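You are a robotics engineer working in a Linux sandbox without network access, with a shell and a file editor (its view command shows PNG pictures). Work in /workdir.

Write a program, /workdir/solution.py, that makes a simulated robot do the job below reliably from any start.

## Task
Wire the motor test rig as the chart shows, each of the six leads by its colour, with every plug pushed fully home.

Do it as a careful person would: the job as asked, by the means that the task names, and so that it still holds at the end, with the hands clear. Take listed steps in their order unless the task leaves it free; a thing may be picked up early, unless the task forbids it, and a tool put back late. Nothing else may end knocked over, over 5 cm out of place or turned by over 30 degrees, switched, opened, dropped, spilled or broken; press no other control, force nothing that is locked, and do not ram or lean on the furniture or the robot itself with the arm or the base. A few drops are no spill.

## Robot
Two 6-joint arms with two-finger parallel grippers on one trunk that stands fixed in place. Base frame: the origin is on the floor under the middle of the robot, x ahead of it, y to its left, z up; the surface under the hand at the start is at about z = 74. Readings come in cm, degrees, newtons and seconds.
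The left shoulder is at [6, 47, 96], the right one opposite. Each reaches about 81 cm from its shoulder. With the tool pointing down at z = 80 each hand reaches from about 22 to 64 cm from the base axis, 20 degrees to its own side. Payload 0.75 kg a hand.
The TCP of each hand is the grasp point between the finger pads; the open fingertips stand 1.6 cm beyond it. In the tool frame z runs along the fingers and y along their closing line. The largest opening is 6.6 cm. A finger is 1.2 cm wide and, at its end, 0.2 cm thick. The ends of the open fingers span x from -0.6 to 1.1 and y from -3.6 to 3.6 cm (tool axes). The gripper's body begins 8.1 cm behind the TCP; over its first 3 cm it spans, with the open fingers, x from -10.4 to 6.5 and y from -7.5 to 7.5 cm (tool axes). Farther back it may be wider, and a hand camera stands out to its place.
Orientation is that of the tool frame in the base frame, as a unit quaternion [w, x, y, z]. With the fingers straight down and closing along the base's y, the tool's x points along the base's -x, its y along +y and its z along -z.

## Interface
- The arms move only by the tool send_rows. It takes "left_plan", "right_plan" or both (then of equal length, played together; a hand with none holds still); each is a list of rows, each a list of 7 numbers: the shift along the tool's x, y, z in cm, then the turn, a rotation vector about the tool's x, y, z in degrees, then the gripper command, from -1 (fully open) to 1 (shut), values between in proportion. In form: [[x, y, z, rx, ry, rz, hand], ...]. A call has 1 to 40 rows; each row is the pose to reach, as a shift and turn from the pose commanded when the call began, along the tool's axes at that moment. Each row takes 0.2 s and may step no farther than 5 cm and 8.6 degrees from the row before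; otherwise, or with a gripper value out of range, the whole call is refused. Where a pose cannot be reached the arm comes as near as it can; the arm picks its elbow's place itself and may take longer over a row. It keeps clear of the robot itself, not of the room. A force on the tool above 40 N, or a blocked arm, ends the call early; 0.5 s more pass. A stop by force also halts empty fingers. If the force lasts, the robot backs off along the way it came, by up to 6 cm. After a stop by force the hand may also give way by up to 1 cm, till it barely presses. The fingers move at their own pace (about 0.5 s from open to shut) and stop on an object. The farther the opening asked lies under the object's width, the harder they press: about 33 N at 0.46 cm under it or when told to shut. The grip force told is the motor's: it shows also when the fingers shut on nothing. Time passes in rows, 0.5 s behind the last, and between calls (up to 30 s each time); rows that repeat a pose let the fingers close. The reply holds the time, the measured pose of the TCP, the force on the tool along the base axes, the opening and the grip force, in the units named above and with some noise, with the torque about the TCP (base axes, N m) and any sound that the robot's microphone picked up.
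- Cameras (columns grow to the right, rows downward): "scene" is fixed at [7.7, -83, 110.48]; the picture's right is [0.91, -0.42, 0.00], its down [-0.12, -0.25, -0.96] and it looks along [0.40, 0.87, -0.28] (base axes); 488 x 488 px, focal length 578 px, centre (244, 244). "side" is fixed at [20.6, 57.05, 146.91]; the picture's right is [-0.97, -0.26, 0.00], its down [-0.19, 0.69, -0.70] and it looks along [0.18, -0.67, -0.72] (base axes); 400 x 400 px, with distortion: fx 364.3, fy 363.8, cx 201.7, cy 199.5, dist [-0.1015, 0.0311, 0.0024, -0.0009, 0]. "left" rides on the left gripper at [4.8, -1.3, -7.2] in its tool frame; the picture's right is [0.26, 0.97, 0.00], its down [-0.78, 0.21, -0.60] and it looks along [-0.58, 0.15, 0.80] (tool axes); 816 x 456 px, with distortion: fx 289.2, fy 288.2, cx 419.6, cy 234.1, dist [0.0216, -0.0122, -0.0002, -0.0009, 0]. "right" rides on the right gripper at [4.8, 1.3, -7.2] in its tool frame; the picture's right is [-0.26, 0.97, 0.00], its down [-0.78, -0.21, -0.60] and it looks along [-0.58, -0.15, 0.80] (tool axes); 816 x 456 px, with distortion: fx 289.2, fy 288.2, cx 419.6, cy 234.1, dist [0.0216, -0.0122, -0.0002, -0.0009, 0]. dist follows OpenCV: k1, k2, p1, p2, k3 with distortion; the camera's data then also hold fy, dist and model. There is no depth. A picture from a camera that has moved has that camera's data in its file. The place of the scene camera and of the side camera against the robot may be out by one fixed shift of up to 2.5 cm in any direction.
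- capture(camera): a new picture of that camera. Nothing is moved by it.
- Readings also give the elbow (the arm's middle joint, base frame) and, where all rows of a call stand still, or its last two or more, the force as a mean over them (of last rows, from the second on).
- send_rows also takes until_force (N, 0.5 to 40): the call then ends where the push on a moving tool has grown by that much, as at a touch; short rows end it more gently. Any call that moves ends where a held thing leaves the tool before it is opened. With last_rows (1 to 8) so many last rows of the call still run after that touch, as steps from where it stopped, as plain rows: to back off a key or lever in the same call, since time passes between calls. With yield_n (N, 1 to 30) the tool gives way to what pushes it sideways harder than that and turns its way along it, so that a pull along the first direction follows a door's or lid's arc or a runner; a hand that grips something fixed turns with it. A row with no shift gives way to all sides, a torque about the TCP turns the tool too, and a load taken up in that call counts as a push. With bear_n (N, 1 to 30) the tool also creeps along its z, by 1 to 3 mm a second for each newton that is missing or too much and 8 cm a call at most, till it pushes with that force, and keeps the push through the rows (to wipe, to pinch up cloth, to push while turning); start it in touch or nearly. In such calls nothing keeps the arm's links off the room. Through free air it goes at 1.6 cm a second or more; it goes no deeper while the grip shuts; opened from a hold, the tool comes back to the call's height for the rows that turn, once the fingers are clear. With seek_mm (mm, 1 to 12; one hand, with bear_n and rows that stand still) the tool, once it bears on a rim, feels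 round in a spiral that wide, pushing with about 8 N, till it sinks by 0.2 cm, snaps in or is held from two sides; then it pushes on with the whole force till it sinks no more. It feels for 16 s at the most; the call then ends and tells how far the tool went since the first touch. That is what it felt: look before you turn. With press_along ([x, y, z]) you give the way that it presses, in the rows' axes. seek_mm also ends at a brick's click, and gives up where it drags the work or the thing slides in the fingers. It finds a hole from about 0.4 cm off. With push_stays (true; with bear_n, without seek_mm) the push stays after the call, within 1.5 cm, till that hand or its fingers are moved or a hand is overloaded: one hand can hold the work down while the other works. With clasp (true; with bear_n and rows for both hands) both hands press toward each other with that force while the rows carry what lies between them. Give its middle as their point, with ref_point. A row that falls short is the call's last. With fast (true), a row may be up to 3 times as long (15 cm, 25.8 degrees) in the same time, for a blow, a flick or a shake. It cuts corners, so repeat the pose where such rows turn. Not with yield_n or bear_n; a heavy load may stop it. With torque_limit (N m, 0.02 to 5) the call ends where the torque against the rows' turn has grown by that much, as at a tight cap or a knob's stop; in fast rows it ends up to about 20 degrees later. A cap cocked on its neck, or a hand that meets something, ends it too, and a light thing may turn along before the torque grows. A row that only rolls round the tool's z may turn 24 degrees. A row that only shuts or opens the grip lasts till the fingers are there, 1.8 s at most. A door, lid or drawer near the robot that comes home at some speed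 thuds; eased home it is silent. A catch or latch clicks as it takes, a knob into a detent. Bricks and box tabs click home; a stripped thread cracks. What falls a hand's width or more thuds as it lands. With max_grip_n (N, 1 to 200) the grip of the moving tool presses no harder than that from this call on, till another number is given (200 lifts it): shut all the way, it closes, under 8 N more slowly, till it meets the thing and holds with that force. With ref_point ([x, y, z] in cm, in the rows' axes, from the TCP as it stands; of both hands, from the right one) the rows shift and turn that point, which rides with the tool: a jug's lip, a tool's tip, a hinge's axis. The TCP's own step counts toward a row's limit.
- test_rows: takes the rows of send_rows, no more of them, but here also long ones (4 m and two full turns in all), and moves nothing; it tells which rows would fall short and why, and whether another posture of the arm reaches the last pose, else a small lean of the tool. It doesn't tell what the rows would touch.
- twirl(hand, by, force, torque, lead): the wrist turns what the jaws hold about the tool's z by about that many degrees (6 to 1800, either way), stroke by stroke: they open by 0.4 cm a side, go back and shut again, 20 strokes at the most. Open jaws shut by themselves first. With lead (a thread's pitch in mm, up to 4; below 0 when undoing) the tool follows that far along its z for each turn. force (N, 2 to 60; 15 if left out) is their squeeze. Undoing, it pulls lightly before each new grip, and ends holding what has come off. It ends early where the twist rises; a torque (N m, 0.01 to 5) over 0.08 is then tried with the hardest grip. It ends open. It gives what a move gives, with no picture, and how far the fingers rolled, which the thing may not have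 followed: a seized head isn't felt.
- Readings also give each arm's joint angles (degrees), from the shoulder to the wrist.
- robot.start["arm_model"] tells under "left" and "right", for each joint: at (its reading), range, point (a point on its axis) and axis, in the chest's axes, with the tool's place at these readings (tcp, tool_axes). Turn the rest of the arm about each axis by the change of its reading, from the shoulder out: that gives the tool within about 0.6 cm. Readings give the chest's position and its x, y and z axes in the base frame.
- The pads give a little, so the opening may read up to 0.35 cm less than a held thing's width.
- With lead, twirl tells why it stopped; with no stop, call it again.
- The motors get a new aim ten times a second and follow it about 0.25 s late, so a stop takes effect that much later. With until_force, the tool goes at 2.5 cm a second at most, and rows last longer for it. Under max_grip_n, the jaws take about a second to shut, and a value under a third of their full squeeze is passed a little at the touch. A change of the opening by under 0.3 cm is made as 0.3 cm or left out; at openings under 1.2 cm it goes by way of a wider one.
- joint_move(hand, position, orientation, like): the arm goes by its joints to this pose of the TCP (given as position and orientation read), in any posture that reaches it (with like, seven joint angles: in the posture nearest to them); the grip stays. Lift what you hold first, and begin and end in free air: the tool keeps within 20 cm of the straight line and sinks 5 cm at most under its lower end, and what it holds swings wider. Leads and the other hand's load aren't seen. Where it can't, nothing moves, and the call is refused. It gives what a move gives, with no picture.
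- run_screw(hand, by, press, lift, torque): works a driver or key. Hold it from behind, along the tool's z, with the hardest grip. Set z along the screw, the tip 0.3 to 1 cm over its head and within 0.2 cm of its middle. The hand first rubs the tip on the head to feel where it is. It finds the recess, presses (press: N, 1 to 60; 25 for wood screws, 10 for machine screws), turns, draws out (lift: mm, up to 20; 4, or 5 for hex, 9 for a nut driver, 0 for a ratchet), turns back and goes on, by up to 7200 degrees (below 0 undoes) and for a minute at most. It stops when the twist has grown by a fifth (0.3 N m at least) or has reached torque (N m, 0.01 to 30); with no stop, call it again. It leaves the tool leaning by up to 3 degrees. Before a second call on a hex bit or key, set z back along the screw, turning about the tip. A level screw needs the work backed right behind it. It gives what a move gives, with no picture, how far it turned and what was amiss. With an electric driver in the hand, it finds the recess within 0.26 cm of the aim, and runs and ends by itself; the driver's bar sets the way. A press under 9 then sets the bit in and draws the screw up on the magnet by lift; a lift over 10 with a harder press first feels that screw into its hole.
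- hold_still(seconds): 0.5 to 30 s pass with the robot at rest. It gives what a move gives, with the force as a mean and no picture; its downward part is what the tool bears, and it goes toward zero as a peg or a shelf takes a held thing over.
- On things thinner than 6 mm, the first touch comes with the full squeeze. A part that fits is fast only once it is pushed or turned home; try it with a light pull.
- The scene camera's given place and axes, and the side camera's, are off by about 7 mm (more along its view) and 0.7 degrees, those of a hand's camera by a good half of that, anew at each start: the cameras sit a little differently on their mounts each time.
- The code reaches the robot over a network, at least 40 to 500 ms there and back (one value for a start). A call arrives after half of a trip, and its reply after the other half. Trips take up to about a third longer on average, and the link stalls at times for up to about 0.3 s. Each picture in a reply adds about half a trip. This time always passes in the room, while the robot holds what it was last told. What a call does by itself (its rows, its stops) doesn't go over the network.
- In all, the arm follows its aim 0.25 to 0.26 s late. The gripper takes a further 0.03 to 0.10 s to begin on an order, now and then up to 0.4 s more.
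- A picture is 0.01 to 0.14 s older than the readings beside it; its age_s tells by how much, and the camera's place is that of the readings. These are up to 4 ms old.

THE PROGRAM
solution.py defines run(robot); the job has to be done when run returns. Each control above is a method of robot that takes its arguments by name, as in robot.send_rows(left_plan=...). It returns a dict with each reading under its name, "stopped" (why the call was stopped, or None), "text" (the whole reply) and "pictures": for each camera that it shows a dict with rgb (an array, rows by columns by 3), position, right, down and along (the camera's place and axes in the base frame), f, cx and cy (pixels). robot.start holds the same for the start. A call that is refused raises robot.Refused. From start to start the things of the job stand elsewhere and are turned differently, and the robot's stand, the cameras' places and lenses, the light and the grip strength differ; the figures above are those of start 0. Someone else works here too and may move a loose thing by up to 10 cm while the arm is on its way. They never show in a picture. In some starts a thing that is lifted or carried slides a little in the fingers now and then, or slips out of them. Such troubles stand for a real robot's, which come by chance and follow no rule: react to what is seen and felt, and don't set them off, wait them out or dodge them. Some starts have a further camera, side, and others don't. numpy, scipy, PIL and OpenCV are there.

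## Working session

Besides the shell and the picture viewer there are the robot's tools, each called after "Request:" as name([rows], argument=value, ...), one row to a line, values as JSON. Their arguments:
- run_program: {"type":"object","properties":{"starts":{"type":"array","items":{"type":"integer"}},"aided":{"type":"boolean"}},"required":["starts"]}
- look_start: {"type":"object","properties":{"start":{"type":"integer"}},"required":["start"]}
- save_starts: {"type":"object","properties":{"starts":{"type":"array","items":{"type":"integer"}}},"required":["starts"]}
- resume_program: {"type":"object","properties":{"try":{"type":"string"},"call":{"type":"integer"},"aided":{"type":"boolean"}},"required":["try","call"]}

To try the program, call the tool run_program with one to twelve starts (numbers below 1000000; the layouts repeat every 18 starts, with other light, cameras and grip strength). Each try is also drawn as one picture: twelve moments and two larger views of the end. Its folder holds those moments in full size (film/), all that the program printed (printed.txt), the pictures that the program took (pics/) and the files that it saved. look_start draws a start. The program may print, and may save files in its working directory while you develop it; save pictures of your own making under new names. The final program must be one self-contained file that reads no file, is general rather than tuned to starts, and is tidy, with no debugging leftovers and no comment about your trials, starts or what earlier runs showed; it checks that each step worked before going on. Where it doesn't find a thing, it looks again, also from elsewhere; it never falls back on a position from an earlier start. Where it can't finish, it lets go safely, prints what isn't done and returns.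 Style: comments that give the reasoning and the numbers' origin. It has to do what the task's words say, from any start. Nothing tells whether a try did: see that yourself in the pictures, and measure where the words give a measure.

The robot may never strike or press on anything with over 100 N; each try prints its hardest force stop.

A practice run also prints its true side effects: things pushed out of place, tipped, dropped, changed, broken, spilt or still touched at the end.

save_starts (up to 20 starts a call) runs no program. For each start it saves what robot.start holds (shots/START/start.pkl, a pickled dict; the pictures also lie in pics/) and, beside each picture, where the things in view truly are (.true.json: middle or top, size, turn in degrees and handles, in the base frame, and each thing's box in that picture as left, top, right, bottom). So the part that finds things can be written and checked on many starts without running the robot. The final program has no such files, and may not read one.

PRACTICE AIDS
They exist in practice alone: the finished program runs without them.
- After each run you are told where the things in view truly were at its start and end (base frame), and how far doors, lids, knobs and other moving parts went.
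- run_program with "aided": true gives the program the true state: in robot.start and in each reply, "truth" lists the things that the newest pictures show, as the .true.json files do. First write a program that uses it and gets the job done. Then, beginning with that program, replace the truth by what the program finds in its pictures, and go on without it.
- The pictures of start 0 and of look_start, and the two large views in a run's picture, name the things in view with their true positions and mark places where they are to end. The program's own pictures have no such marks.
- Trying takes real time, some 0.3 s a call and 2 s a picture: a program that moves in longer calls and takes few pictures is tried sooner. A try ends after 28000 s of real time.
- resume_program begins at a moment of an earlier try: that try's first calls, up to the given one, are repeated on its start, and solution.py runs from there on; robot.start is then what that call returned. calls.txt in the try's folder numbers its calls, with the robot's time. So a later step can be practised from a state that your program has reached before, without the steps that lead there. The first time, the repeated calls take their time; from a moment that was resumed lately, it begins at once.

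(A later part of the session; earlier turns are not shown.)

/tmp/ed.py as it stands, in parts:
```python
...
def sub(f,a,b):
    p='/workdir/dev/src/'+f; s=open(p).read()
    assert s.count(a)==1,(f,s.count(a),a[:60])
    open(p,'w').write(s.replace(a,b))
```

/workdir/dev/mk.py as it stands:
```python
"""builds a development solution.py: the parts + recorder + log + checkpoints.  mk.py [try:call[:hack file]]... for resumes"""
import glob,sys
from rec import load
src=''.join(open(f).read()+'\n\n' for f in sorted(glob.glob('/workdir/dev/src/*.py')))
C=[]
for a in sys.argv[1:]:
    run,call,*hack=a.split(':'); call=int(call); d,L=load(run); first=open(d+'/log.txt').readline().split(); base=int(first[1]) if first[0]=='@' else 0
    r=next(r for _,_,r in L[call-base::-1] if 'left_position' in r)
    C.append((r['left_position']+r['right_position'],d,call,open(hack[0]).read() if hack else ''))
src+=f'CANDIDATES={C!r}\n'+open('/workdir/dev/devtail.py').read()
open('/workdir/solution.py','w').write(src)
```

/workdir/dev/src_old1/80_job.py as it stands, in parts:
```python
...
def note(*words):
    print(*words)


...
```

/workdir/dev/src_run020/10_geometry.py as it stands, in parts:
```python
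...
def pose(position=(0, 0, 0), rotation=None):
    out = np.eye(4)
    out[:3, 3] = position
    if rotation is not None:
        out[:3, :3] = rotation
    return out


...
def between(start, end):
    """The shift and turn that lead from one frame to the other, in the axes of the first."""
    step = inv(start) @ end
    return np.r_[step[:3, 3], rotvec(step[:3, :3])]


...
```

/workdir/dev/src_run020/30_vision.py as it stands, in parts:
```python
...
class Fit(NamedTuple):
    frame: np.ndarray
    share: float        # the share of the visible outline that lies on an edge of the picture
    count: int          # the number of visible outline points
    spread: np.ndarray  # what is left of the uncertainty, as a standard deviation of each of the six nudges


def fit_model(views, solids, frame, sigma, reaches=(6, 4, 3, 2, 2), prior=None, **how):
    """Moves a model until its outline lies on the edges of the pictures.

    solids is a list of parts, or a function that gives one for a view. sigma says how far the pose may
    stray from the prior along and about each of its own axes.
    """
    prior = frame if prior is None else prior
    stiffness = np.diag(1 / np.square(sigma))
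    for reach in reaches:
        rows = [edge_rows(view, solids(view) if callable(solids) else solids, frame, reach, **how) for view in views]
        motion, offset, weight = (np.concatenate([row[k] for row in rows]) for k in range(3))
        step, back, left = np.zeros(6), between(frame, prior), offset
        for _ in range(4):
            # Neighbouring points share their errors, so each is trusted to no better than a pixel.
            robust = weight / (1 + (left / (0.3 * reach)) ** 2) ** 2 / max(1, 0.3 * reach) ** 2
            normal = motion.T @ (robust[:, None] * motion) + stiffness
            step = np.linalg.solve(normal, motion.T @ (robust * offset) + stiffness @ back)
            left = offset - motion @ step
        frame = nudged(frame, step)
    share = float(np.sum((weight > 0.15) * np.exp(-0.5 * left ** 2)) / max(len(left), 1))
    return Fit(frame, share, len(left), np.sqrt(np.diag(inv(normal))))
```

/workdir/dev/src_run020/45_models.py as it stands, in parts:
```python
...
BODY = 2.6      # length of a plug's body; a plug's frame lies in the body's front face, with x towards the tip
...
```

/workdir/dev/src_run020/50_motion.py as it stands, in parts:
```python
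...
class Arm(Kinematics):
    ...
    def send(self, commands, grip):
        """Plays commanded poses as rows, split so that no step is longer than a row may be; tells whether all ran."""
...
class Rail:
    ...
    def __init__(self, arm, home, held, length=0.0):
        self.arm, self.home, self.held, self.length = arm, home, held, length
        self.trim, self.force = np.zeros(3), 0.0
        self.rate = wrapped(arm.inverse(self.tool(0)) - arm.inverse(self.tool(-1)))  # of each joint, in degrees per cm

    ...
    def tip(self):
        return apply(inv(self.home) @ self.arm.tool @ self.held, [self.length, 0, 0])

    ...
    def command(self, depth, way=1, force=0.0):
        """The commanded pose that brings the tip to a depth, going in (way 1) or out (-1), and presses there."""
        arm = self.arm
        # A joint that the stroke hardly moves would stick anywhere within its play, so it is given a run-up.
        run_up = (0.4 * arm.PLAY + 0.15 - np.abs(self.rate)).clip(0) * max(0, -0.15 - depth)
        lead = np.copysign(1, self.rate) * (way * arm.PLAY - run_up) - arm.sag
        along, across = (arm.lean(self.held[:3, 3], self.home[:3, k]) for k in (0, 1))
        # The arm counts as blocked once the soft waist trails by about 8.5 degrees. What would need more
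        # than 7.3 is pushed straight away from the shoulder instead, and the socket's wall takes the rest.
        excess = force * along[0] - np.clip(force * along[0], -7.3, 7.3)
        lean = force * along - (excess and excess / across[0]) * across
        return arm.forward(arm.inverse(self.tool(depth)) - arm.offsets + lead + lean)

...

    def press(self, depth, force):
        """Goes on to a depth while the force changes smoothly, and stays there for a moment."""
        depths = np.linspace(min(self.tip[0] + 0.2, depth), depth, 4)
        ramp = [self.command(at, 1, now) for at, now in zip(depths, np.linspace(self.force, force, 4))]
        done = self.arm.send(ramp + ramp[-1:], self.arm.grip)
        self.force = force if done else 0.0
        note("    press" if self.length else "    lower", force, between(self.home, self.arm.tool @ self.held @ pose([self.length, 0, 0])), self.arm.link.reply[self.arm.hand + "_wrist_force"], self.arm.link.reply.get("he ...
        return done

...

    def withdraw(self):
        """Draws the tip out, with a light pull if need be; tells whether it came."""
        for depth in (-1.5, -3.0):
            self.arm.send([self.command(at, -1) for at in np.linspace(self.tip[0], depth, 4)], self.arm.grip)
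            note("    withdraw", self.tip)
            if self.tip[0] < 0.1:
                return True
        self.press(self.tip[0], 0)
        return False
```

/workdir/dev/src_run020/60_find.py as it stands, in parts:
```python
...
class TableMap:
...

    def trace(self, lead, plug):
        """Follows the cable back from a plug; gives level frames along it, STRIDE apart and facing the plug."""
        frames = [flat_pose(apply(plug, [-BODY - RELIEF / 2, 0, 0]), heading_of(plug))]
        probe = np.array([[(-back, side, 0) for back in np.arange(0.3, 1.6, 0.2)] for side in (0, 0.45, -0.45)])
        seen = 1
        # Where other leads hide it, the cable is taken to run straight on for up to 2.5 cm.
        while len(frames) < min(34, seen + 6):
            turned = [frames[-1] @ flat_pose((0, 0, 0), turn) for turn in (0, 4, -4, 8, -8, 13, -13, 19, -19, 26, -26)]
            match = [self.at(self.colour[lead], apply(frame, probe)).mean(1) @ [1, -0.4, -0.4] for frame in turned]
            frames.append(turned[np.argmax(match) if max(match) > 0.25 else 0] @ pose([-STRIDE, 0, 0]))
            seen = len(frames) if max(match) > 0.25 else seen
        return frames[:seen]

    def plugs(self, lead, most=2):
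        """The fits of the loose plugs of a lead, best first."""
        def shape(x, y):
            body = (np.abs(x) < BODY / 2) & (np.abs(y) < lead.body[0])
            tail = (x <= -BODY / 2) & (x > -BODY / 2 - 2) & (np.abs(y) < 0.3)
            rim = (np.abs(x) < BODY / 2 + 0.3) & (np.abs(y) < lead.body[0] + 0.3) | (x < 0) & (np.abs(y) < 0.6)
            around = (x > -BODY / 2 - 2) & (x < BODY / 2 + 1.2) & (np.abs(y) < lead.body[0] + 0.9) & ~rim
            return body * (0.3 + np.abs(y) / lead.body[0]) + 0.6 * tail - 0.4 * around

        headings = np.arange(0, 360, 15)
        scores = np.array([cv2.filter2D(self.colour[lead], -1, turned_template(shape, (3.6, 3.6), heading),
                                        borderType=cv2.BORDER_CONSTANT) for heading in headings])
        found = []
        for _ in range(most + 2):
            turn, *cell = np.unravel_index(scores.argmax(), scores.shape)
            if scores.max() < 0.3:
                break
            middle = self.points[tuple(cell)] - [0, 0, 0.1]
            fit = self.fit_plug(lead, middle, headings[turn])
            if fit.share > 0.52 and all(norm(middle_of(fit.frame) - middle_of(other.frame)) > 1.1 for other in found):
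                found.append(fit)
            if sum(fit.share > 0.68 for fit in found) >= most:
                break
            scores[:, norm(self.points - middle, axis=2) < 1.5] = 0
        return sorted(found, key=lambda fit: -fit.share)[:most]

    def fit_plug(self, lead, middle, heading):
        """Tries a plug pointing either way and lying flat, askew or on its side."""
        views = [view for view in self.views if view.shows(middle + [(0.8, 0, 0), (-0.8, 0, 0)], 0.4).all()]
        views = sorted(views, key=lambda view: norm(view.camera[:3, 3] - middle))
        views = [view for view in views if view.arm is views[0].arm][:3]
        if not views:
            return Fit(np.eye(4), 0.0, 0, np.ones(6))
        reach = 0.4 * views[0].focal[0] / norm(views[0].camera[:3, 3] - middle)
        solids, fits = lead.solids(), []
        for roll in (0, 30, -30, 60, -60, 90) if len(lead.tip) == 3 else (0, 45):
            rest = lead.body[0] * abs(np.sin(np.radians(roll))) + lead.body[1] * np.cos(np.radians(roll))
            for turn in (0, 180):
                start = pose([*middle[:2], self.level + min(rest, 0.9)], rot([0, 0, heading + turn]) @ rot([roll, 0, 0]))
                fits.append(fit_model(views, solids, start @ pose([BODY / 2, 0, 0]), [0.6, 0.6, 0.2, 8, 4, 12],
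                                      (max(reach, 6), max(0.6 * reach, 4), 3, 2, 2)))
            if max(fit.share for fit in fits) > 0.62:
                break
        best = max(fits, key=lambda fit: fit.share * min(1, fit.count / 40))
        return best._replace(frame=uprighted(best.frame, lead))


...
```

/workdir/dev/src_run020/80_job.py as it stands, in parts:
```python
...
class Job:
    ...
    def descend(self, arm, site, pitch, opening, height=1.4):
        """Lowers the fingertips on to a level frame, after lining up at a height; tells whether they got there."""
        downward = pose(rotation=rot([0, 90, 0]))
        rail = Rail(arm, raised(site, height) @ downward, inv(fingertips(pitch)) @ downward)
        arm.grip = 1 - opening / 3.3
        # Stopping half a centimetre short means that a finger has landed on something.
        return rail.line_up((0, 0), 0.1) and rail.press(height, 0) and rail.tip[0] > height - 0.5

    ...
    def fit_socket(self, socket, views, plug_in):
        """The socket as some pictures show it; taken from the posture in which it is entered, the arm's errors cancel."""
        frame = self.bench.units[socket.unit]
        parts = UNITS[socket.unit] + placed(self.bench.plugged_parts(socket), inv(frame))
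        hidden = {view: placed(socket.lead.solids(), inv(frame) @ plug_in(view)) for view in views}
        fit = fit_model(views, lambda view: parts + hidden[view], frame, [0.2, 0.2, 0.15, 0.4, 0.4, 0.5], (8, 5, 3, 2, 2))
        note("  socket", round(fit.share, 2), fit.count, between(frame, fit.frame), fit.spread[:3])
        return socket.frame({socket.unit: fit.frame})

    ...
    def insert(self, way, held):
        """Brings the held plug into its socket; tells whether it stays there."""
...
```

```bash
cd /workdir/dev; export OMP_NUM_THREADS=1; cat > /tmp/e1.py <<'E'
import sys; sys.path.insert(0,'/tmp')
from ed import sub
sub('60_find.py','''                fits.append(fit_model(views, solids, start @ pose([BODY / 2, 0, 0]), [0.6, 0.6, 0.2, 8, 4, 12],
                                      (max(reach, 6), max(0.6 * reach, 4), 3, 2, 2)))
''','''                fit = fit_model(views, solids, start @ pose([BODY / 2, 0, 0]), [0.6, 0.6, 0.2, 8, 4, 12],
                                (max(reach, 6), max(0.6 * reach, 4), 3, 2, 2))
                # Tip and strain relief look much alike; it is the cable that tells which end is the back.
                fits.append(fit._replace(share=fit.share - 0.15 * (len(self.trace(lead, fit.frame, 5)) < 4)))
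''')
sub('60_find.py','def trace(self, lead, plug):','def trace(self, lead, plug, most=34):')
sub('60_find.py','min(34, seen + 6)','min(most, seen + 6)')
sub('60_find.py','fit.share > 0.52 and','fit.share > 0.5 and')
sub('60_find.py','Fit(np.eye(4), 0.0, 0, np.ones(6))','Fit(np.eye(4), 0.0, 0)')
sub('30_vision.py','''    share: float        # the share of the visible outline that lies on an edge of the picture
    count: int          # the number of visible outline points
    spread: np.ndarray  # what is left of the uncertainty, as a standard deviation of each of the six nudges
''','''    share: float  # the share of the visible outline that lies on an edge of the picture
    count: int    # the number of visible outline points
''')
sub('30_vision.py','Fit(frame, share, len(left), np.sqrt(np.diag(inv(normal))))','Fit(frame, share, len(left))')
sub('80_job.py',', fit.spread[:3])',')')
s=open('/workdir/dev/src/50_motion.py').read()
a=s.index('    def press(self, depth, force):'); b=s.index('    def withdraw(self):')
s=s[:a]+'''    def press(self, depth, forces=(0, 0, 0, 0, 0)):
        """Goes on to a depth in four rows and stays there, with a force for each row; tells whether all ran."""
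        depths = np.interp(range(len(forces)), (0, 3), (min(self.tip[0] + 0.2, depth), depth))
        done = self.arm.send([self.command(at, 1, force) for at, force in zip(depths, forces)], self.arm.grip)
        note("    press" if self.length else "    lower", int(max(forces)), between(self.home, self.arm.tool @ self.held @ pose([self.length, 0, 0])), self.arm.link.reply[self.arm.hand + "_wrist_force"], self.arm.link.reply.get("heard") or "", self.arm.link.robot.n)
        return done

    def push_home(self):
        """Presses a held plug ever harder while its tip is in the socket; tells whether it was heard to snap in."""
        link, snaps = self.arm.link, self.arm.link.snaps
        if self.tip[0] < 0.3:
            self.press(0.55, (0, 2.7, 5.3, 8, 8))
        for force in (14, 20, 26, 32):
            # The force is taken off within the call, as the robot may shift the command of an arm left straining.
            self.press(self.length + 0.1, np.interp(range(11), (0, 3, 7, 10), (8, force, force, 0)))
            # Against the face, the give of arm and pads alone reads as up to half a centimetre of depth.
            # Well beyond the tip's length, it is the plug that gives way in the fingers.
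            if link.snaps > snaps or not 0.5 < self.tip[0] < self.length + 0.35:
                break
        return link.snaps > snaps

'''+s[b:]
open('/workdir/dev/src/50_motion.py','w').write(s)
sub('50_motion.py','''        self.press(self.tip[0], 0)
''','''        self.press(self.tip[0])
''')
sub('50_motion.py','self.trim, self.force = np.zeros(3), 0.0','self.trim = np.zeros(3)')
sub('50_motion.py','''        # The arm counts as blocked once the soft waist trails by about 8.5 degrees. What would need more
        # than 7.3 is pushed straight away from the shoulder instead, and the socket's wall takes the rest.
        excess = force * along[0] - np.clip(force * along[0], -7.3, 7.3)''','''        # The arm counts as blocked once the soft waist trails by about 7.5 degrees. What would need more
        # than 6.9 is pushed straight away from the shoulder instead, and the socket's wall takes the rest.
        excess = force * along[0] - np.clip(force * along[0], -6.9, 6.9)''')
sub('80_job.py','rail.press(height, 0)','rail.press(height)')
E
python /tmp/e1.py; grep -n "spread\|\.force" src/*; python pf3.py; cat lg.py
```

```text
src/80_job.py:277:        # A socket's chamfer catches the tip from about 1.2 mm off, so further tries are spread by a little more.
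558
-0.15 [1, 0, 0, 0]
-0.1 [1, 0, 0, 0]
-0.05 [0, 1, 0, 0]
0.0 [30, 0, 0, 4]
0.05 [2, 0, 0, 0]
0.1 [2, 3, 1, 2]
0.15 [5, 4, 0, 6]
0.2 [3, 5, 1, 8]
0.25 [2, 1, 1, 17]
0.3 [2, 1, 2, 17]
0.35 [0, 0, 2, 5]
0.4 [0, 0, 0, 3]
0.45 [0, 0, 0, 5]
0.5 [0, 0, 0, 3]
0.55 [0, 0, 0, 3]
0.6 [0, 0, 0, 2]
0.65 [0, 0, 0, 2]
0.7 [0, 2, 2, 4]
0.75 [0, 0, 0, 12]
0.8 [1, 0, 0, 390]
016_start20 381 white [ 45.4 -42.4  75.2] -11 4 -60 0.47 19
016_start33 390 black [ 45.  -42.3  74.6] 20 -175 -3 0.47 19
016_start36 79 blue [49.5  1.7 74.5] 30 0 -1 0.82 1
016_start36 249 yellow [49.7 -5.9 74.7] -64 -4 0 0.71 3
016_start36 352 yellow [49.6 -5.7 74.7] -63 -3 0 0.72 2
016_start42 363 white [ 44.6 -36.3  74.4] -16 -1 0 0.74 4
016_start45 94 blue [40.5 -1.7 74.9] 33 3 83 0.54 34
016_start45 101 blue [40.4 -1.7 74.6] -135 0 89 0.48 10
018_start36 284 yellow [49.2  3.  74.6] -13 2 7 0.55 21
020_start60 316 white [ 44.6 -36.3  74.5] -16 -1 1 0.74 4
020_start60 341 white [ 48.  -36.5  74.8] -14 1 -89 0.58 20
020_start60 356 white [ 44.3 -37.2  75.3] -12 3 84 0.51 11
020_start60 365 white [ 44.5 -37.8  74.6] -12 3 2 0.48 12
020_start60 387 white [ 44.3 -37.8  74.9] -14 1 31 0.55 11
020_start60 391 white [ 44.4 -37.8  74.8] -14 1 -30 0.5 12
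020_start60 398 white [ 44.5 -37.8  74.8] -12 3 30 0.46 12
020_start66 305 black [ 44.  -31.2  74.6] 40 175 0 0.43 26
"""lg.py run [from to]: compact log"""
import sys,re
L=open(f'/workdir/runs/{sys.argv[1]}/log.txt').read().replace('array(','').split('\n')
a,b=(int(sys.argv[2]),int(sys.argv[3])) if len(sys.argv)>3 else (0,9999)
out=[];cur=0
f=lambda l:[float(x) for x in re.findall(r'-?\d+\.?\d*(?:e-?\d+)?',l)]
line=''
for l in L:
    t=l.strip()
    if t.startswith('@'):
        cur=int(t.split()[1]); 
        if line: out.append(line)
        line=f'@{cur}' if a<=cur<=b else ''; continue
    if not a<=cur<=b: continue
    v=f(t)
    if t.startswith('refind'): line+=f' {t.split()[1]}{int(v[0])}'+''.join(f'({v[k]:.0f},{v[k+1]:.0f} {v[k+3]:.0f}°'+(f' r{v[k+4]:.0f}' if abs(v[k+4])>15 else '')+')' for k in range(1,len(v),5))
    elif '->' in t: line+=' | '+re.sub(r' t \d.*','',t.split('->')[1]).replace('back ','b').replace('open ','o').replace('risk ','r').replace(' b1.45','').replace(' r0.0 ',' ').replace(' o2.7','').replace('right ','R').replace('left ','L').replace('  ',' ').strip()+' |'
    elif t.startswith('hover'): line+=f' h{v[3]}'+(f'^{v[4]:.0f}' if abs(v[4])>6 else '')
    elif t.startswith('lower'): m=max(abs(v[1]-1.4),abs(v[2]),abs(v[3])); line+=f' d{m:.2f}' if m>0.2 else ''
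    elif t.startswith('shut'): line+=f' g{v[0]}'
    elif t.startswith('in hand again'): line+=f' AGAIN{v[0]}({v[2]},{v[4]},{v[6]})' if v[0]>last+0.05 else ''
    elif t.startswith('in hand all'): line+=f' a{v[0]}'
    elif t.startswith('in hand'): line+=f' i{v[0]}'; last=v[0]
    elif t.startswith('socket'): line+=f' s{v[0]}'
    elif t.startswith('aim'): line+=' A'
    elif t.startswith('stroke'): line+='.'
    elif t.startswith('press'): line+=f' {int(v[0])}:{v[1]}'+('*' if 'snap' in t else '')
    elif t.startswith('withdraw'): line+=' W'
    elif t.startswith('seated'): line+=f' {t.split()[1][:3]}{t.split()[2][0]}:{v[0]}/{v[2]}'
    elif t.startswith('MISS'): line+=' M' if max(map(abs,v[1:]))<4 else ' '+t
    else: line+=' '+t[:170]
out.append(line); print('\n'.join(o for o in out if o))
```

```bash
cd /workdir/dev; python mk.py; python -c "import ast;ast.parse(open('/workdir/solution.py').read())"
```

```text
(no output)
```

Request:
run_program(starts=[56,57,63,64,67,69,72,74,75,78,81,85])

```text
start 56: the program ran to its end; ended at 724 s after 390 calls; force stops 0; side effects: none; picture: runs/021_start56/film.png
truly, at the start (base frame, cm): red lead middle [39.3, 4.1, 74.4]; red plug middle [50.7, 8.2, 74.6], turned -88.0 degrees; red plug middle [50.9, 2.7, 74.6], turned -88.0 degrees; green lead middle [29.0, 12.7, 74.3]; green plug middle [40.9, 13.9, 74.6], turned -98.0 degrees; green plug middle [40.2, 8.4, 74.6], turned -98.0 degrees; blue lead middle [39.4, -1.6, 74.3]; blue plug middle [51.4, -1.8, 74.6], turned -105.0 degrees; blue plug middle [50.0, -7.2, 74.6], turned -105.0 degrees; yellow lead middle [33.4, -21.6, 74.4]; yellow plug middle [43.5, -15.8, 74.6], turned -78.0 degrees; yellow plug middle [46.2, -21.0, 74.6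], turned -81.0 degrees; white lead middle [33.2, -27.7, 74.3]; white plug middle [45.2, -30.7, 74.6], turned -113.0 degrees; white plug middle [42.1, -35.2, 74.6], turned -119.0 degrees; black lead middle [37.8, -48.9, 74.3]
truly, at the end (base frame, cm): red lead middle [44.2, 1.9, 76.0]; red plug middle [55.1, 10.5, 78.0], turned -90.0 degrees; red plug middle [55.0, -6.0, 78.0], turned -91.0 degrees; green lead middle [46.1, 4.4, 76.6]; green plug middle [55.1, 18.5, 78.0], turned -89.0 degrees; green plug middle [55.1, -9.6, 78.0], turned -90.0 degrees; blue lead middle [44.1, -5.4, 75.8]; blue plug middle [55.1, 2.5, 77.9], turned -90.0 degrees; blue plug middle [55.1, -13.2, 78.0], turned -90.0 degrees; yellow lead middle [44.1, -24.5, 75.9]; yellow plug middle [55.4, -16.8, 78.0], turned -90.0 degrees; yellow plug middle [55.4, -32.0, 78.0], turned -90.0 degrees; white lead middle [44.6, -30.5, 76.0]; white plug middle [55.1, -20.4, 77.9], turned -89.0 degrees; white plug middle [55.1, -40.5, 78.0], turned -91.0 degrees; black lead middle [45.8, -37.3, 76.3]

start 57: the program ran to its end; ended at 684 s after 429 calls; force stops 0; side effects: none; picture: runs/021_start57/film.png
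truly, at the start (base frame, cm): red lead middle [39.4, 6.7, 74.3]; red plug middle [51.2, 9.1, 74.6], turned -92.0 degrees; red plug middle [51.0, 3.5, 74.6], turned -92.0 degrees; green lead middle [36.0, 18.7, 74.3]; green plug middle [46.1, 25.1, 74.6], turned -71.0 degrees; green plug middle [47.9, 19.8, 74.6], turned -71.0 degrees; blue lead middle [35.1, -3.4, 74.4]; blue plug middle [46.5, -0.8, 74.6], turned -90.0 degrees; blue plug middle [46.9, -4.9, 74.6], turned -85.0 degrees; yellow lead middle [38.5, -8.8, 74.3]; yellow plug middle [50.5, -11.5, 74.6], turned -115.0 degrees; yellow plug middle [48.0, -16.5, 74.6], turned -116.0 degrees; white lead middle [28.7, -27.5, 74.3]; white plug middle [40.0, -23.4, 74.6], turned -84.0 degrees; white plug middle [40.6, -29.0, 74.6], turned -84.0 degrees; black lead middle [26.2, -41.7, 74.2]
truly, at the end (base frame, cm): red lead middle [44.2, 7.1, 75.9]; red plug middle [55.1, 15.5, 78.0], turned -90.0 degrees; red plug middle [55.1, -1.0, 78.0], turned -90.0 degrees; green lead middle [46.1, 9.5, 76.7]; green plug middle [55.1, 23.5, 78.0], turned -89.0 degrees; green plug middle [55.1, -4.6, 78.0], turned -90.0 degrees; blue lead middle [44.1, -0.4, 76.0]; blue plug middle [55.1, 7.5, 78.0], turned -90.0 degrees; blue plug middle [55.1, -8.2, 78.0], turned -90.0 degrees; yellow lead middle [44.1, -19.3, 75.9]; yellow plug middle [55.4, -11.8, 78.0], turned -90.0 degrees; yellow plug middle [55.4, -27.0, 78.0], turned -90.0 degrees; white lead middle [44.6, -25.6, 76.1]; white plug middle [55.1, -15.4, 78.0], turned -90.0 degrees; white plug middle [55.1, -35.5, 78.0], turned -91.0 degrees; black lead middle [45.8, -32.1, 76.3]

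start 63: the program ran to its end; ended at 893 s after 552 calls; force stops 0; side effects: none; picture: runs/021_start63/film.png
truly, at the start (base frame, cm): red lead middle [30.3, -0.3, 74.3]; red plug middle [41.8, 3.0, 74.6], turned -88.0 degrees; red plug middle [42.1, -2.6, 74.6], turned -88.0 degrees; green lead middle [29.2, 9.6, 74.3]; green plug middle [38.5, 17.0, 74.6], turned -65.0 degrees; green plug middle [40.9, 12.0, 74.6], turned -65.0 degrees; blue lead middle [40.0, -13.6, 74.3]; blue plug middle [50.0, -7.0, 74.6], turned -70.0 degrees; blue plug middle [51.9, -12.2, 74.6], turned -70.0 degrees; yellow lead middle [32.9, -23.4, 74.3]; yellow plug middle [44.5, -19.3, 74.6], turned -84.0 degrees; yellow plug middle [45.1, -24.9, 74.6], turned -84.0 degrees; white lead middle [37.5, -36.0, 74.3]; white plug middle [47.5, -32.5, 74.6], turned -64.0 degrees; white plug middle [49.9, -37.5, 74.6], turned -64.0 degrees; black lead middle [26.7, -41.0, 74.2]
truly, at the end (base frame, cm): red lead middle [44.2, 2.6, 75.9]; red plug middle [55.1, 10.5, 78.0], turned -90.0 degrees; red plug middle [55.1, -6.0, 77.9], turned -91.0 degrees; green lead middle [46.1, 4.5, 76.7]; green plug middle [55.1, 18.5, 78.0], turned -89.0 degrees; green plug middle [55.1, -9.6, 78.0], turned -90.0 degrees; blue lead middle [44.1, -5.4, 76.0]; blue plug middle [55.1, 2.5, 78.0], turned -90.0 degrees; blue plug middle [55.1, -13.2, 78.0], turned -90.0 degrees; yellow lead middle [44.3, -23.3, 76.1]; yellow plug middle [55.4, -16.8, 78.0], turned -90.0 degrees; yellow plug middle [55.3, -32.0, 78.0], turned -90.0 degrees; white lead middle [45.2, -29.0, 75.8]; white plug middle [55.0, -20.4, 77.9], turned -89.0 degrees; white plug middle [55.1, -40.5,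 78.0], turned -90.0 degrees; black lead middle [45.8, -37.1, 76.2]

start 64: the program ran to its end; ended at 637 s after 381 calls; force stops 0; side effects: none; picture: runs/021_start64/film.png
truly, at the start (base frame, cm): red lead middle [32.8, 29.0, 74.3]; red plug middle [44.1, 25.0, 74.6], turned -123.0 degrees; red plug middle [41.0, 20.3, 74.6], turned -123.0 degrees; green lead middle [32.5, 39.9, 74.3]; green plug middle [43.9, 36.2, 74.6], turned -121.0 degrees; green plug middle [41.0, 31.5, 74.6], turned -121.0 degrees; blue lead middle [29.0, 7.4, 74.3]; blue plug middle [39.4, 13.4, 74.6], turned -73.0 degrees; blue plug middle [41.0, 8.1, 74.6], turned -73.0 degrees; yellow lead middle [30.9, -1.7, 74.3]; yellow plug middle [41.9, 3.8, 74.6], turned -76.0 degrees; yellow plug middle [43.2, -1.6, 74.6], turned -76.0 degrees; white lead middle [26.8, -14.5, 74.3]; white plug middle [37.4, -8.9, 74.6], turned -76.0 degrees; white plug middle [38.8, -14.4, 74.6], turned -76.0 degrees; black lead middle [33.4, -23.2, 74.3]
truly, at the end (base frame, cm): red lead middle [39.2, 22.3, 76.0]; red plug middle [50.1, 30.5, 78.0], turned -90.0 degrees; red plug middle [50.1, 14.0, 78.0], turned -91.0 degrees; green lead middle [41.1, 24.4, 76.7]; green plug middle [50.1, 38.5, 78.0], turned -89.0 degrees; green plug middle [50.1, 10.4, 78.0], turned -90.0 degrees; blue lead middle [39.1, 14.6, 76.1]; blue plug middle [50.0, 22.5, 78.0], turned -89.0 degrees; blue plug middle [50.1, 6.8, 78.0], turned -91.0 degrees; yellow lead middle [39.1, -4.4, 75.9]; yellow plug middle [50.4, 3.2, 78.0], turned -90.0 degrees; yellow plug middle [50.4, -12.0, 78.0], turned -90.0 degrees; white lead middle [39.6, -10.5, 76.0]; white plug middle [50.1, -0.4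, 77.9], turned -90.0 degrees; white plug middle [50.1, -20.5, 78.0], turned -91.0 degrees; black lead middle [40.8, -17.3, 76.3]

start 67: the program ran to its end; ended at 801 s after 427 calls; force stops 1, the hardest at 44 N; side effects: none; picture: runs/021_start67/film.png
truly, at the start (base frame, cm): red lead middle [29.0, 1.4, 74.3]; red plug middle [38.1, 9.2, 74.6], turned -63.0 degrees; red plug middle [40.7, 4.2, 74.6], turned -63.0 degrees; green lead middle [39.1, 14.0, 74.3]; green plug middle [47.7, 22.0, 74.6], turned -56.0 degrees; green plug middle [50.8, 17.4, 74.6], turned -56.0 degrees; blue lead middle [36.4, 1.7, 74.7]; blue plug middle [48.1, -0.2, 74.6], turned -113.0 degrees; blue plug middle [45.9, -5.4, 74.6], turned -113.0 degrees; yellow lead middle [37.6, -11.9, 74.3]; yellow plug middle [49.6, -9.5, 74.6], turned -92.0 degrees; yellow plug middle [49.4, -15.1, 74.6], turned -92.0 degrees; white lead middle [36.6, -31.4, 74.3]; white plug middle [47.1, -25.6, 74.6], turned -75.0 degrees; white plug middle [48.6, -31.0, 74.6], turned -75.0 degrees; black lead middle [33.1, -45.0, 74.3]
truly, at the end (base frame, cm): red lead middle [44.2, 7.3, 76.0]; red plug middle [55.1, 15.5, 77.9], turned -89.0 degrees; red plug middle [55.1, -1.0, 78.0], turned -90.0 degrees; green lead middle [46.0, 9.5, 76.8]; green plug middle [55.1, 23.5, 78.0], turned -88.0 degrees; green plug middle [55.1, -4.6, 78.1], turned -90.0 degrees; blue lead middle [44.1, -0.1, 76.2]; blue plug middle [55.1, 7.5, 78.0], turned -89.0 degrees; blue plug middle [55.1, -8.2, 78.0], turned -90.0 degrees; yellow lead middle [44.1, -19.4, 75.9]; yellow plug middle [55.4, -11.8, 78.0], turned -90.0 degrees; yellow plug middle [55.3, -27.0, 78.0], turned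 -90.0 degrees; white lead middle [44.6, -25.5, 76.0]; white plug middle [55.1, -15.4, 77.9], turned -90.0 degrees; white plug middle [55.1, -35.5, 78.0], turned -91.0 degrees; black lead middle [45.7, -32.3, 76.3]

start 69: the program ran to its end; ended at 1285 s after 716 calls; force stops 0; side effects: none; picture: runs/021_start69/film.png
truly, at the start (base frame, cm): red lead middle [36.8, 7.9, 74.3]; red plug middle [48.7, 9.2, 74.6], turned -97.0 degrees; red plug middle [48.0, 3.7, 74.6], turned -97.0 degrees; green lead middle [29.9, 23.8, 74.3]; green plug middle [41.8, 22.6, 74.6], turned -109.0 degrees; green plug middle [40.0, 17.3, 74.6], turned -109.0 degrees; blue lead middle [31.7, -1.8, 74.4]; blue plug middle [43.4, -4.2, 74.6], turned -115.0 degrees; blue plug middle [41.1, -9.2, 74.6], turned -115.0 degrees; yellow lead middle [38.5, -7.2, 74.3]; yellow plug middle [50.8, -7.9, 74.6], turned -107.0 degrees; yellow plug middle [49.2, -13.3, 74.6], turned -107.0 degrees; white lead middle [39.2, -29.8, 74.3]; white plug middle [49.0, -22.9, 74.6], turned -68.0 degrees; white plug middle [51.1, -28.0, 74.6], turned -68.0 degrees; black lead middle [34.6, -43.6, 74.3]
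truly, at the end (base frame, cm): red lead middle [44.3, 7.5, 75.7]; red plug middle [55.1, 15.5, 78.0], turned -90.0 degrees; red plug middle [55.1, -1.0, 78.0], turned -91.0 degrees; green lead middle [46.1, 9.5, 76.5]; green plug middle [55.1, 23.5, 78.0], turned -89.0 degrees; green plug middle [55.1, -4.6, 78.0], turned -91.0 degrees; blue lead middle [44.2, -0.8, 75.8]; blue plug middle [55.1, 7.5, 78.0], turned -90.0 degrees; blue plug middle [55.1, -8.2, 77.9], turned -91.0 degrees; yellow lead middle [45.9, -1.7, 75.5]; yellow plug middle [58.2, 2.4, 74.6], turned -105.0 degrees; yellow plug middle [55.4, -11.8, 78.0], turned -90.0 degrees; white lead middle [44.6, -25.5, 75.9]; white plug middle [55.1, -15.4, 78.0], turned -90.0 degrees; white plug middle [55.1, -35.5, 78.0], turned -91.0 degrees; black lead middle [45.7, -32.3, 76.4]
Not done: the yellow lead is not fully home in the probe.

start 72: the program ran to its end; ended at 764 s after 451 calls; force stops 0; side effects: none; picture: runs/021_start72/film.png
truly, at the start (base frame, cm): red lead middle [28.5, 16.4, 74.3]; red plug middle [40.5, 16.6, 74.6], turned -103.0 degrees; red plug middle [39.3, 11.1, 74.6], turned -103.0 degrees; green lead middle [31.8, 25.3, 74.3]; green plug middle [43.6, 27.2, 74.6], turned -94.0 degrees; green plug middle [43.2, 21.6, 74.6], turned -94.0 degrees; blue lead middle [34.4, -3.6, 74.5]; blue plug middle [43.2, 4.6, 74.6], turned -64.0 degrees; blue plug middle [45.7, -0.1, 74.6], turned -57.0 degrees; yellow lead middle [33.6, -7.5, 74.5]; yellow plug middle [46.1, -9.4, 74.6], turned -112.0 degrees; yellow plug middle [43.0, -14.6, 74.6], turned -108.0 degrees; white lead middle [32.7, -15.5, 74.3]; white plug middle [43.7, -20.1, 74.6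], turned -126.0 degrees; white plug middle [40.4, -24.6, 74.6], turned -126.0 degrees; black lead middle [32.4, -33.3, 74.3]
truly, at the end (base frame, cm): red lead middle [39.2, 12.0, 76.0]; red plug middle [50.0, 20.4, 77.9], turned -87.0 degrees; red plug middle [50.1, 4.0, 77.9], turned -90.0 degrees; green lead middle [40.7, 14.8, 76.4]; green plug middle [50.0, 28.3, 78.0], turned -85.0 degrees; green plug middle [49.9, 0.6, 78.0], turned -96.0 degrees; blue lead middle [41.5, 1.1, 76.7]; blue plug middle [50.0, 12.4, 77.9], turned -85.0 degrees; blue plug middle [50.1, -3.2, 78.0], turned -89.0 degrees; yellow lead middle [40.9, -10.5, 76.7]; yellow plug middle [50.4, -6.8, 78.0], turned -90.0 degrees; yellow plug middle [50.4, -22.0, 78.0], turned -90.0 degrees; white lead middle [39.6, -20.6, 75.8]; white plug middle [50.1, -10.4, 77.9], turned -89.0 degrees; white plug middle [50.1, -30.5, 78.0], turned -90.0 degrees; black lead middle [40.8, -27.2, 76.3]

start 74: the program ran to its end; ended at 609 s after 398 calls; force stops 0; side effects: none; picture: runs/021_start74/film.png
truly, at the start (base frame, cm): red lead middle [39.3, 4.1, 74.4]; red plug middle [50.7, 8.2, 74.6], turned -88.0 degrees; red plug middle [50.9, 2.7, 74.6], turned -88.0 degrees; green lead middle [29.0, 12.7, 74.3]; green plug middle [40.9, 13.9, 74.6], turned -98.0 degrees; green plug middle [40.2, 8.4, 74.6], turned -98.0 degrees; blue lead middle [39.4, -1.6, 74.3]; blue plug middle [51.4, -1.8, 74.6], turned -105.0 degrees; blue plug middle [50.0, -7.2, 74.6], turned -105.0 degrees; yellow lead middle [33.4, -21.6, 74.4]; yellow plug middle [43.5, -15.8, 74.6], turned -78.0 degrees; yellow plug middle [46.2, -21.0, 74.6], turned -81.0 degrees; white lead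 middle [33.2, -27.7, 74.3]; white plug middle [45.2, -30.7, 74.6], turned -113.0 degrees; white plug middle [42.1, -35.2, 74.6], turned -119.0 degrees; black lead middle [37.8, -48.9, 74.3]
truly, at the end (base frame, cm): red lead middle [44.2, 1.9, 75.9]; red plug middle [55.1, 10.5, 78.0], turned -90.0 degrees; red plug middle [55.1, -6.0, 78.0], turned -90.0 degrees; green lead middle [46.1, 4.5, 76.6]; green plug middle [55.1, 18.4, 78.0], turned -89.0 degrees; green plug middle [55.1, -9.6, 78.0], turned -90.0 degrees; blue lead middle [44.1, -5.3, 75.9]; blue plug middle [55.1, 2.5, 77.9], turned -89.0 degrees; blue plug middle [55.1, -13.2, 78.0], turned -90.0 degrees; yellow lead middle [44.1, -24.5, 75.9]; yellow plug middle [55.4, -16.8, 78.0], turned -90.0 degrees; yellow plug middle [55.4, -32.0, 78.0], turned -90.0 degrees; white lead middle [44.6, -30.5, 76.0]; white plug middle [55.1, -20.4, 77.9], turned -90.0 degrees; white plug middle [55.1, -40.5, 78.0], turned -90.0 degrees; black lead middle [45.8, -37.3, 76.3]

start 75: the program ran to its end; ended at 733 s after 416 calls; force stops 0; side effects: none; picture: runs/021_start75/film.png
truly, at the start (base frame, cm): red lead middle [39.4, 6.7, 74.3]; red plug middle [51.2, 9.1, 74.6], turned -92.0 degrees; red plug middle [51.0, 3.5, 74.6], turned -92.0 degrees; green lead middle [36.0, 18.7, 74.3]; green plug middle [46.1, 25.1, 74.6], turned -71.0 degrees; green plug middle [47.9, 19.8, 74.6], turned -71.0 degrees; blue lead middle [35.1, -3.4, 74.4]; blue plug middle [46.5, -0.8, 74.6], turned -90.0 degrees; blue plug middle [46.9, -4.9, 74.6], turned -85.0 degrees; yellow lead middle [38.5, -8.8, 74.3]; yellow plug middle [50.5, -11.5, 74.6], turned -115.0 degrees; yellow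 plug middle [48.0, -16.5, 74.6], turned -116.0 degrees; white lead middle [28.7, -27.5, 74.3]; white plug middle [40.0, -23.4, 74.6], turned -84.0 degrees; white plug middle [40.6, -29.0, 74.6], turned -84.0 degrees; black lead middle [26.2, -41.7, 74.2]
truly, at the end (base frame, cm): red lead middle [44.2, 7.0, 75.9]; red plug middle [55.1, 15.5, 78.0], turned -90.0 degrees; red plug middle [55.1, -1.0, 78.0], turned -90.0 degrees; green lead middle [46.0, 9.4, 76.8]; green plug middle [55.0, 23.4, 78.1], turned -88.0 degrees; green plug middle [55.0, -4.6, 78.1], turned -90.0 degrees; blue lead middle [44.0, -0.2, 75.9]; blue plug middle [55.1, 7.5, 77.9], turned -89.0 degrees; blue plug middle [55.0, -8.1, 78.0], turned -93.0 degrees; yellow lead middle [44.1, -19.3, 75.9]; yellow plug middle [55.4, -11.8, 78.0], turned -90.0 degrees; yellow plug middle [55.3, -27.0, 78.0], turned -90.0 degrees; white lead middle [44.6, -25.7, 76.0]; white plug middle [55.1, -15.4, 78.0], turned -90.0 degrees; white plug middle [55.1, -35.5, 78.0], turned -91.0 degrees; black lead middle [45.7, -32.2, 76.4]

start 78: the program ran to its end; ended at 919 s after 579 calls; force stops 3, the hardest at 40 N; side effects: none; picture: runs/021_start78/film.png
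truly, at the start (base frame, cm): red lead middle [33.7, 1.9, 74.3]; red plug middle [45.6, 1.0, 74.6], turned -108.0 degrees; red plug middle [43.9, -4.3, 74.6], turned -108.0 degrees; green lead middle [35.0, 19.1, 74.3]; green plug middle [46.7, 17.0, 74.6], turned -113.0 degrees; green plug middle [44.5, 11.8, 74.6], turned -113.0 degrees; blue lead middle [34.3, -14.8, 74.3]; blue plug middle [45.8, -11.6, 74.6], turned -88.0 degrees; blue plug middle [46.0, -17.2, 74.6], turned -88.0 degrees; yellow lead middle [32.2, -26.4, 74.3]; yellow plug middle [43.8, -22.5, 74.6], turned -85.0 degrees; yellow plug middle [44.3, -28.0, 74.6], turned -85.0 degrees; white lead middle [33.9, -35.3, 75.7]; white plug middle [45.1, -32.8, 74.8], turned -150.0 degrees; white plug middle [45.4, -37.8, 74.8], turned -14.0 degrees; black lead middle [34.1, -40.3, 74.4]
truly, at the end (base frame, cm): red lead middle [39.2, -2.6, 75.9]; red plug middle [50.1, 5.5, 78.0], turned -90.0 degrees; red plug middle [50.1, -11.0, 78.0], turned -91.0 degrees; green lead middle [41.1, -0.5, 76.6]; green plug middle [50.1, 13.5, 78.0], turned -90.0 degrees; green plug middle [50.1, -14.6, 78.0], turned -90.0 degrees; blue lead middle [39.1, -10.3, 75.9]; blue plug middle [50.1, -2.5, 78.0], turned -90.0 degrees; blue plug middle [50.1, -18.2, 78.0], turned -90.0 degrees; yellow lead middle [43.0, -35.7, 77.9]; yellow plug middle [50.4, -21.8, 78.0], turned -90.0 degrees; yellow plug middle [50.3, -37.0, 78.0], turned -90.0 degrees; white lead middle [41.9, -36.4, 76.0]; white plug middle [50.1, -25.4, 78.0], turned 92.0 degrees; white plug middle [50.1, -45.5, 78.0], turned 90.0 degrees; black lead middle [40.8, -41.2, 76.0]

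start 81: the program ran to its end; ended at 776 s after 466 calls; force stops 0; side effects: none; picture: runs/021_start81/film.png
truly, at the start (base frame, cm): red lead middle [30.3, -0.3, 74.3]; red plug middle [41.8, 3.0, 74.6], turned -88.0 degrees; red plug middle [42.1, -2.6, 74.6], turned -88.0 degrees; green lead middle [29.2, 9.6, 74.3]; green plug middle [38.5, 17.0, 74.6], turned -65.0 degrees; green plug middle [40.9, 12.0, 74.6], turned -65.0 degrees; blue lead middle [40.0, -13.6, 74.3]; blue plug middle [50.0, -7.0, 74.6], turned -70.0 degrees; blue plug middle [51.9, -12.2, 74.6], turned -70.0 degrees; yellow lead middle [32.9, -23.4, 74.3]; yellow plug middle [44.5, -19.3, 74.6], turned -84.0 degrees; yellow plug middle [45.1, -24.9, 74.6], turned -84.0 degrees; white lead middle [37.5, -36.0, 74.3]; white plug middle [47.5, -32.5, 74.6], turned -64.0 degrees; white plug middle [49.9, -37.5, 74.6], turned -64.0 degrees; black lead middle [26.7, -41.0, 74.2]
truly, at the end (base frame, cm): red lead middle [44.2, 2.4, 75.9]; red plug middle [55.1, 10.4, 78.0], turned -89.0 degrees; red plug middle [55.1, -6.0, 78.0], turned -90.0 degrees; green lead middle [46.1, 4.5, 76.8]; green plug middle [55.1, 18.5, 78.0], turned -89.0 degrees; green plug middle [55.0, -9.6, 78.1], turned -90.0 degrees; blue lead middle [44.1, -5.5, 76.0]; blue plug middle [55.1, 2.5, 78.0], turned -88.0 degrees; blue plug middle [55.1, -13.2, 78.0], turned -90.0 degrees; yellow lead middle [44.1, -24.4, 76.0]; yellow plug middle [55.4, -16.8, 78.0], turned -90.0 degrees; yellow plug middle [55.4, -32.0, 78.0], turned -90.0 degrees; white lead middle [45.0, -28.9, 76.1]; white plug middle [55.1, -20.4, 78.0], turned -89.0 degrees; white plug middle [55.0, -40.4,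 77.9], turned -93.0 degrees; black lead middle [45.8, -37.2, 76.2]

start 85: the program ran to its end; ended at 637 s after 427 calls; force stops 2, the hardest at 43 N; side effects: none; picture: runs/021_start85/film.png
truly, at the start (base frame, cm): red lead middle [29.0, 1.4, 74.3]; red plug middle [38.1, 9.2, 74.6], turned -63.0 degrees; red plug middle [40.7, 4.2, 74.6], turned -63.0 degrees; green lead middle [39.1, 14.0, 74.3]; green plug middle [47.7, 22.0, 74.6], turned -56.0 degrees; green plug middle [50.8, 17.4, 74.6], turned -56.0 degrees; blue lead middle [36.4, 1.7, 74.7]; blue plug middle [48.1, -0.2, 74.6], turned -113.0 degrees; blue plug middle [45.9, -5.4, 74.6], turned -113.0 degrees; yellow lead middle [37.6, -11.9, 74.3]; yellow plug middle [49.6, -9.5, 74.6], turned -92.0 degrees; yellow plug middle [49.4, -15.1, 74.6], turned -92.0 degrees; white lead middle [36.6, -31.4, 74.3]; white plug middle [47.1, -25.6, 74.6], turned -75.0 degrees; white plug middle [48.6, -31.0, 74.6], turned -75.0 degrees; black lead middle [33.1, -45.0, 74.3]
truly, at the end (base frame, cm): red lead middle [44.2, 7.5, 76.1]; red plug middle [55.1, 15.5, 78.1], turned -90.0 degrees; red plug middle [55.1, -1.0, 78.0], turned -90.0 degrees; green lead middle [51.5, 19.4, 75.0]; green plug middle [58.5, 32.7, 74.6], turned -39.0 degrees; green plug middle [54.9, 20.2, 74.6], turned 16.0 degrees; blue lead middle [44.1, -0.2, 76.3]; blue plug middle [55.1, 7.5, 78.0], turned -90.0 degrees; blue plug middle [55.1, -8.2, 78.0], turned -90.0 degrees; yellow lead middle [44.1, -19.4, 75.9]; yellow plug middle [55.4, -11.8, 78.0], turned -90.0 degrees; yellow plug middle [55.4, -27.0, 78.0], turned -90.0 degrees; white lead middle [44.6, -25.5, 76.0]; white plug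 middle [55.1, -15.4, 78.0], turned -90.0 degrees; white plug middle [55.1, -35.5, 78.0], turned -90.0 degrees; black lead middle [45.8, -32.2, 76.3]
Not done: the green lead is not fully home in the driver.
Not done: the green lead is not fully home in the Y motor.
```

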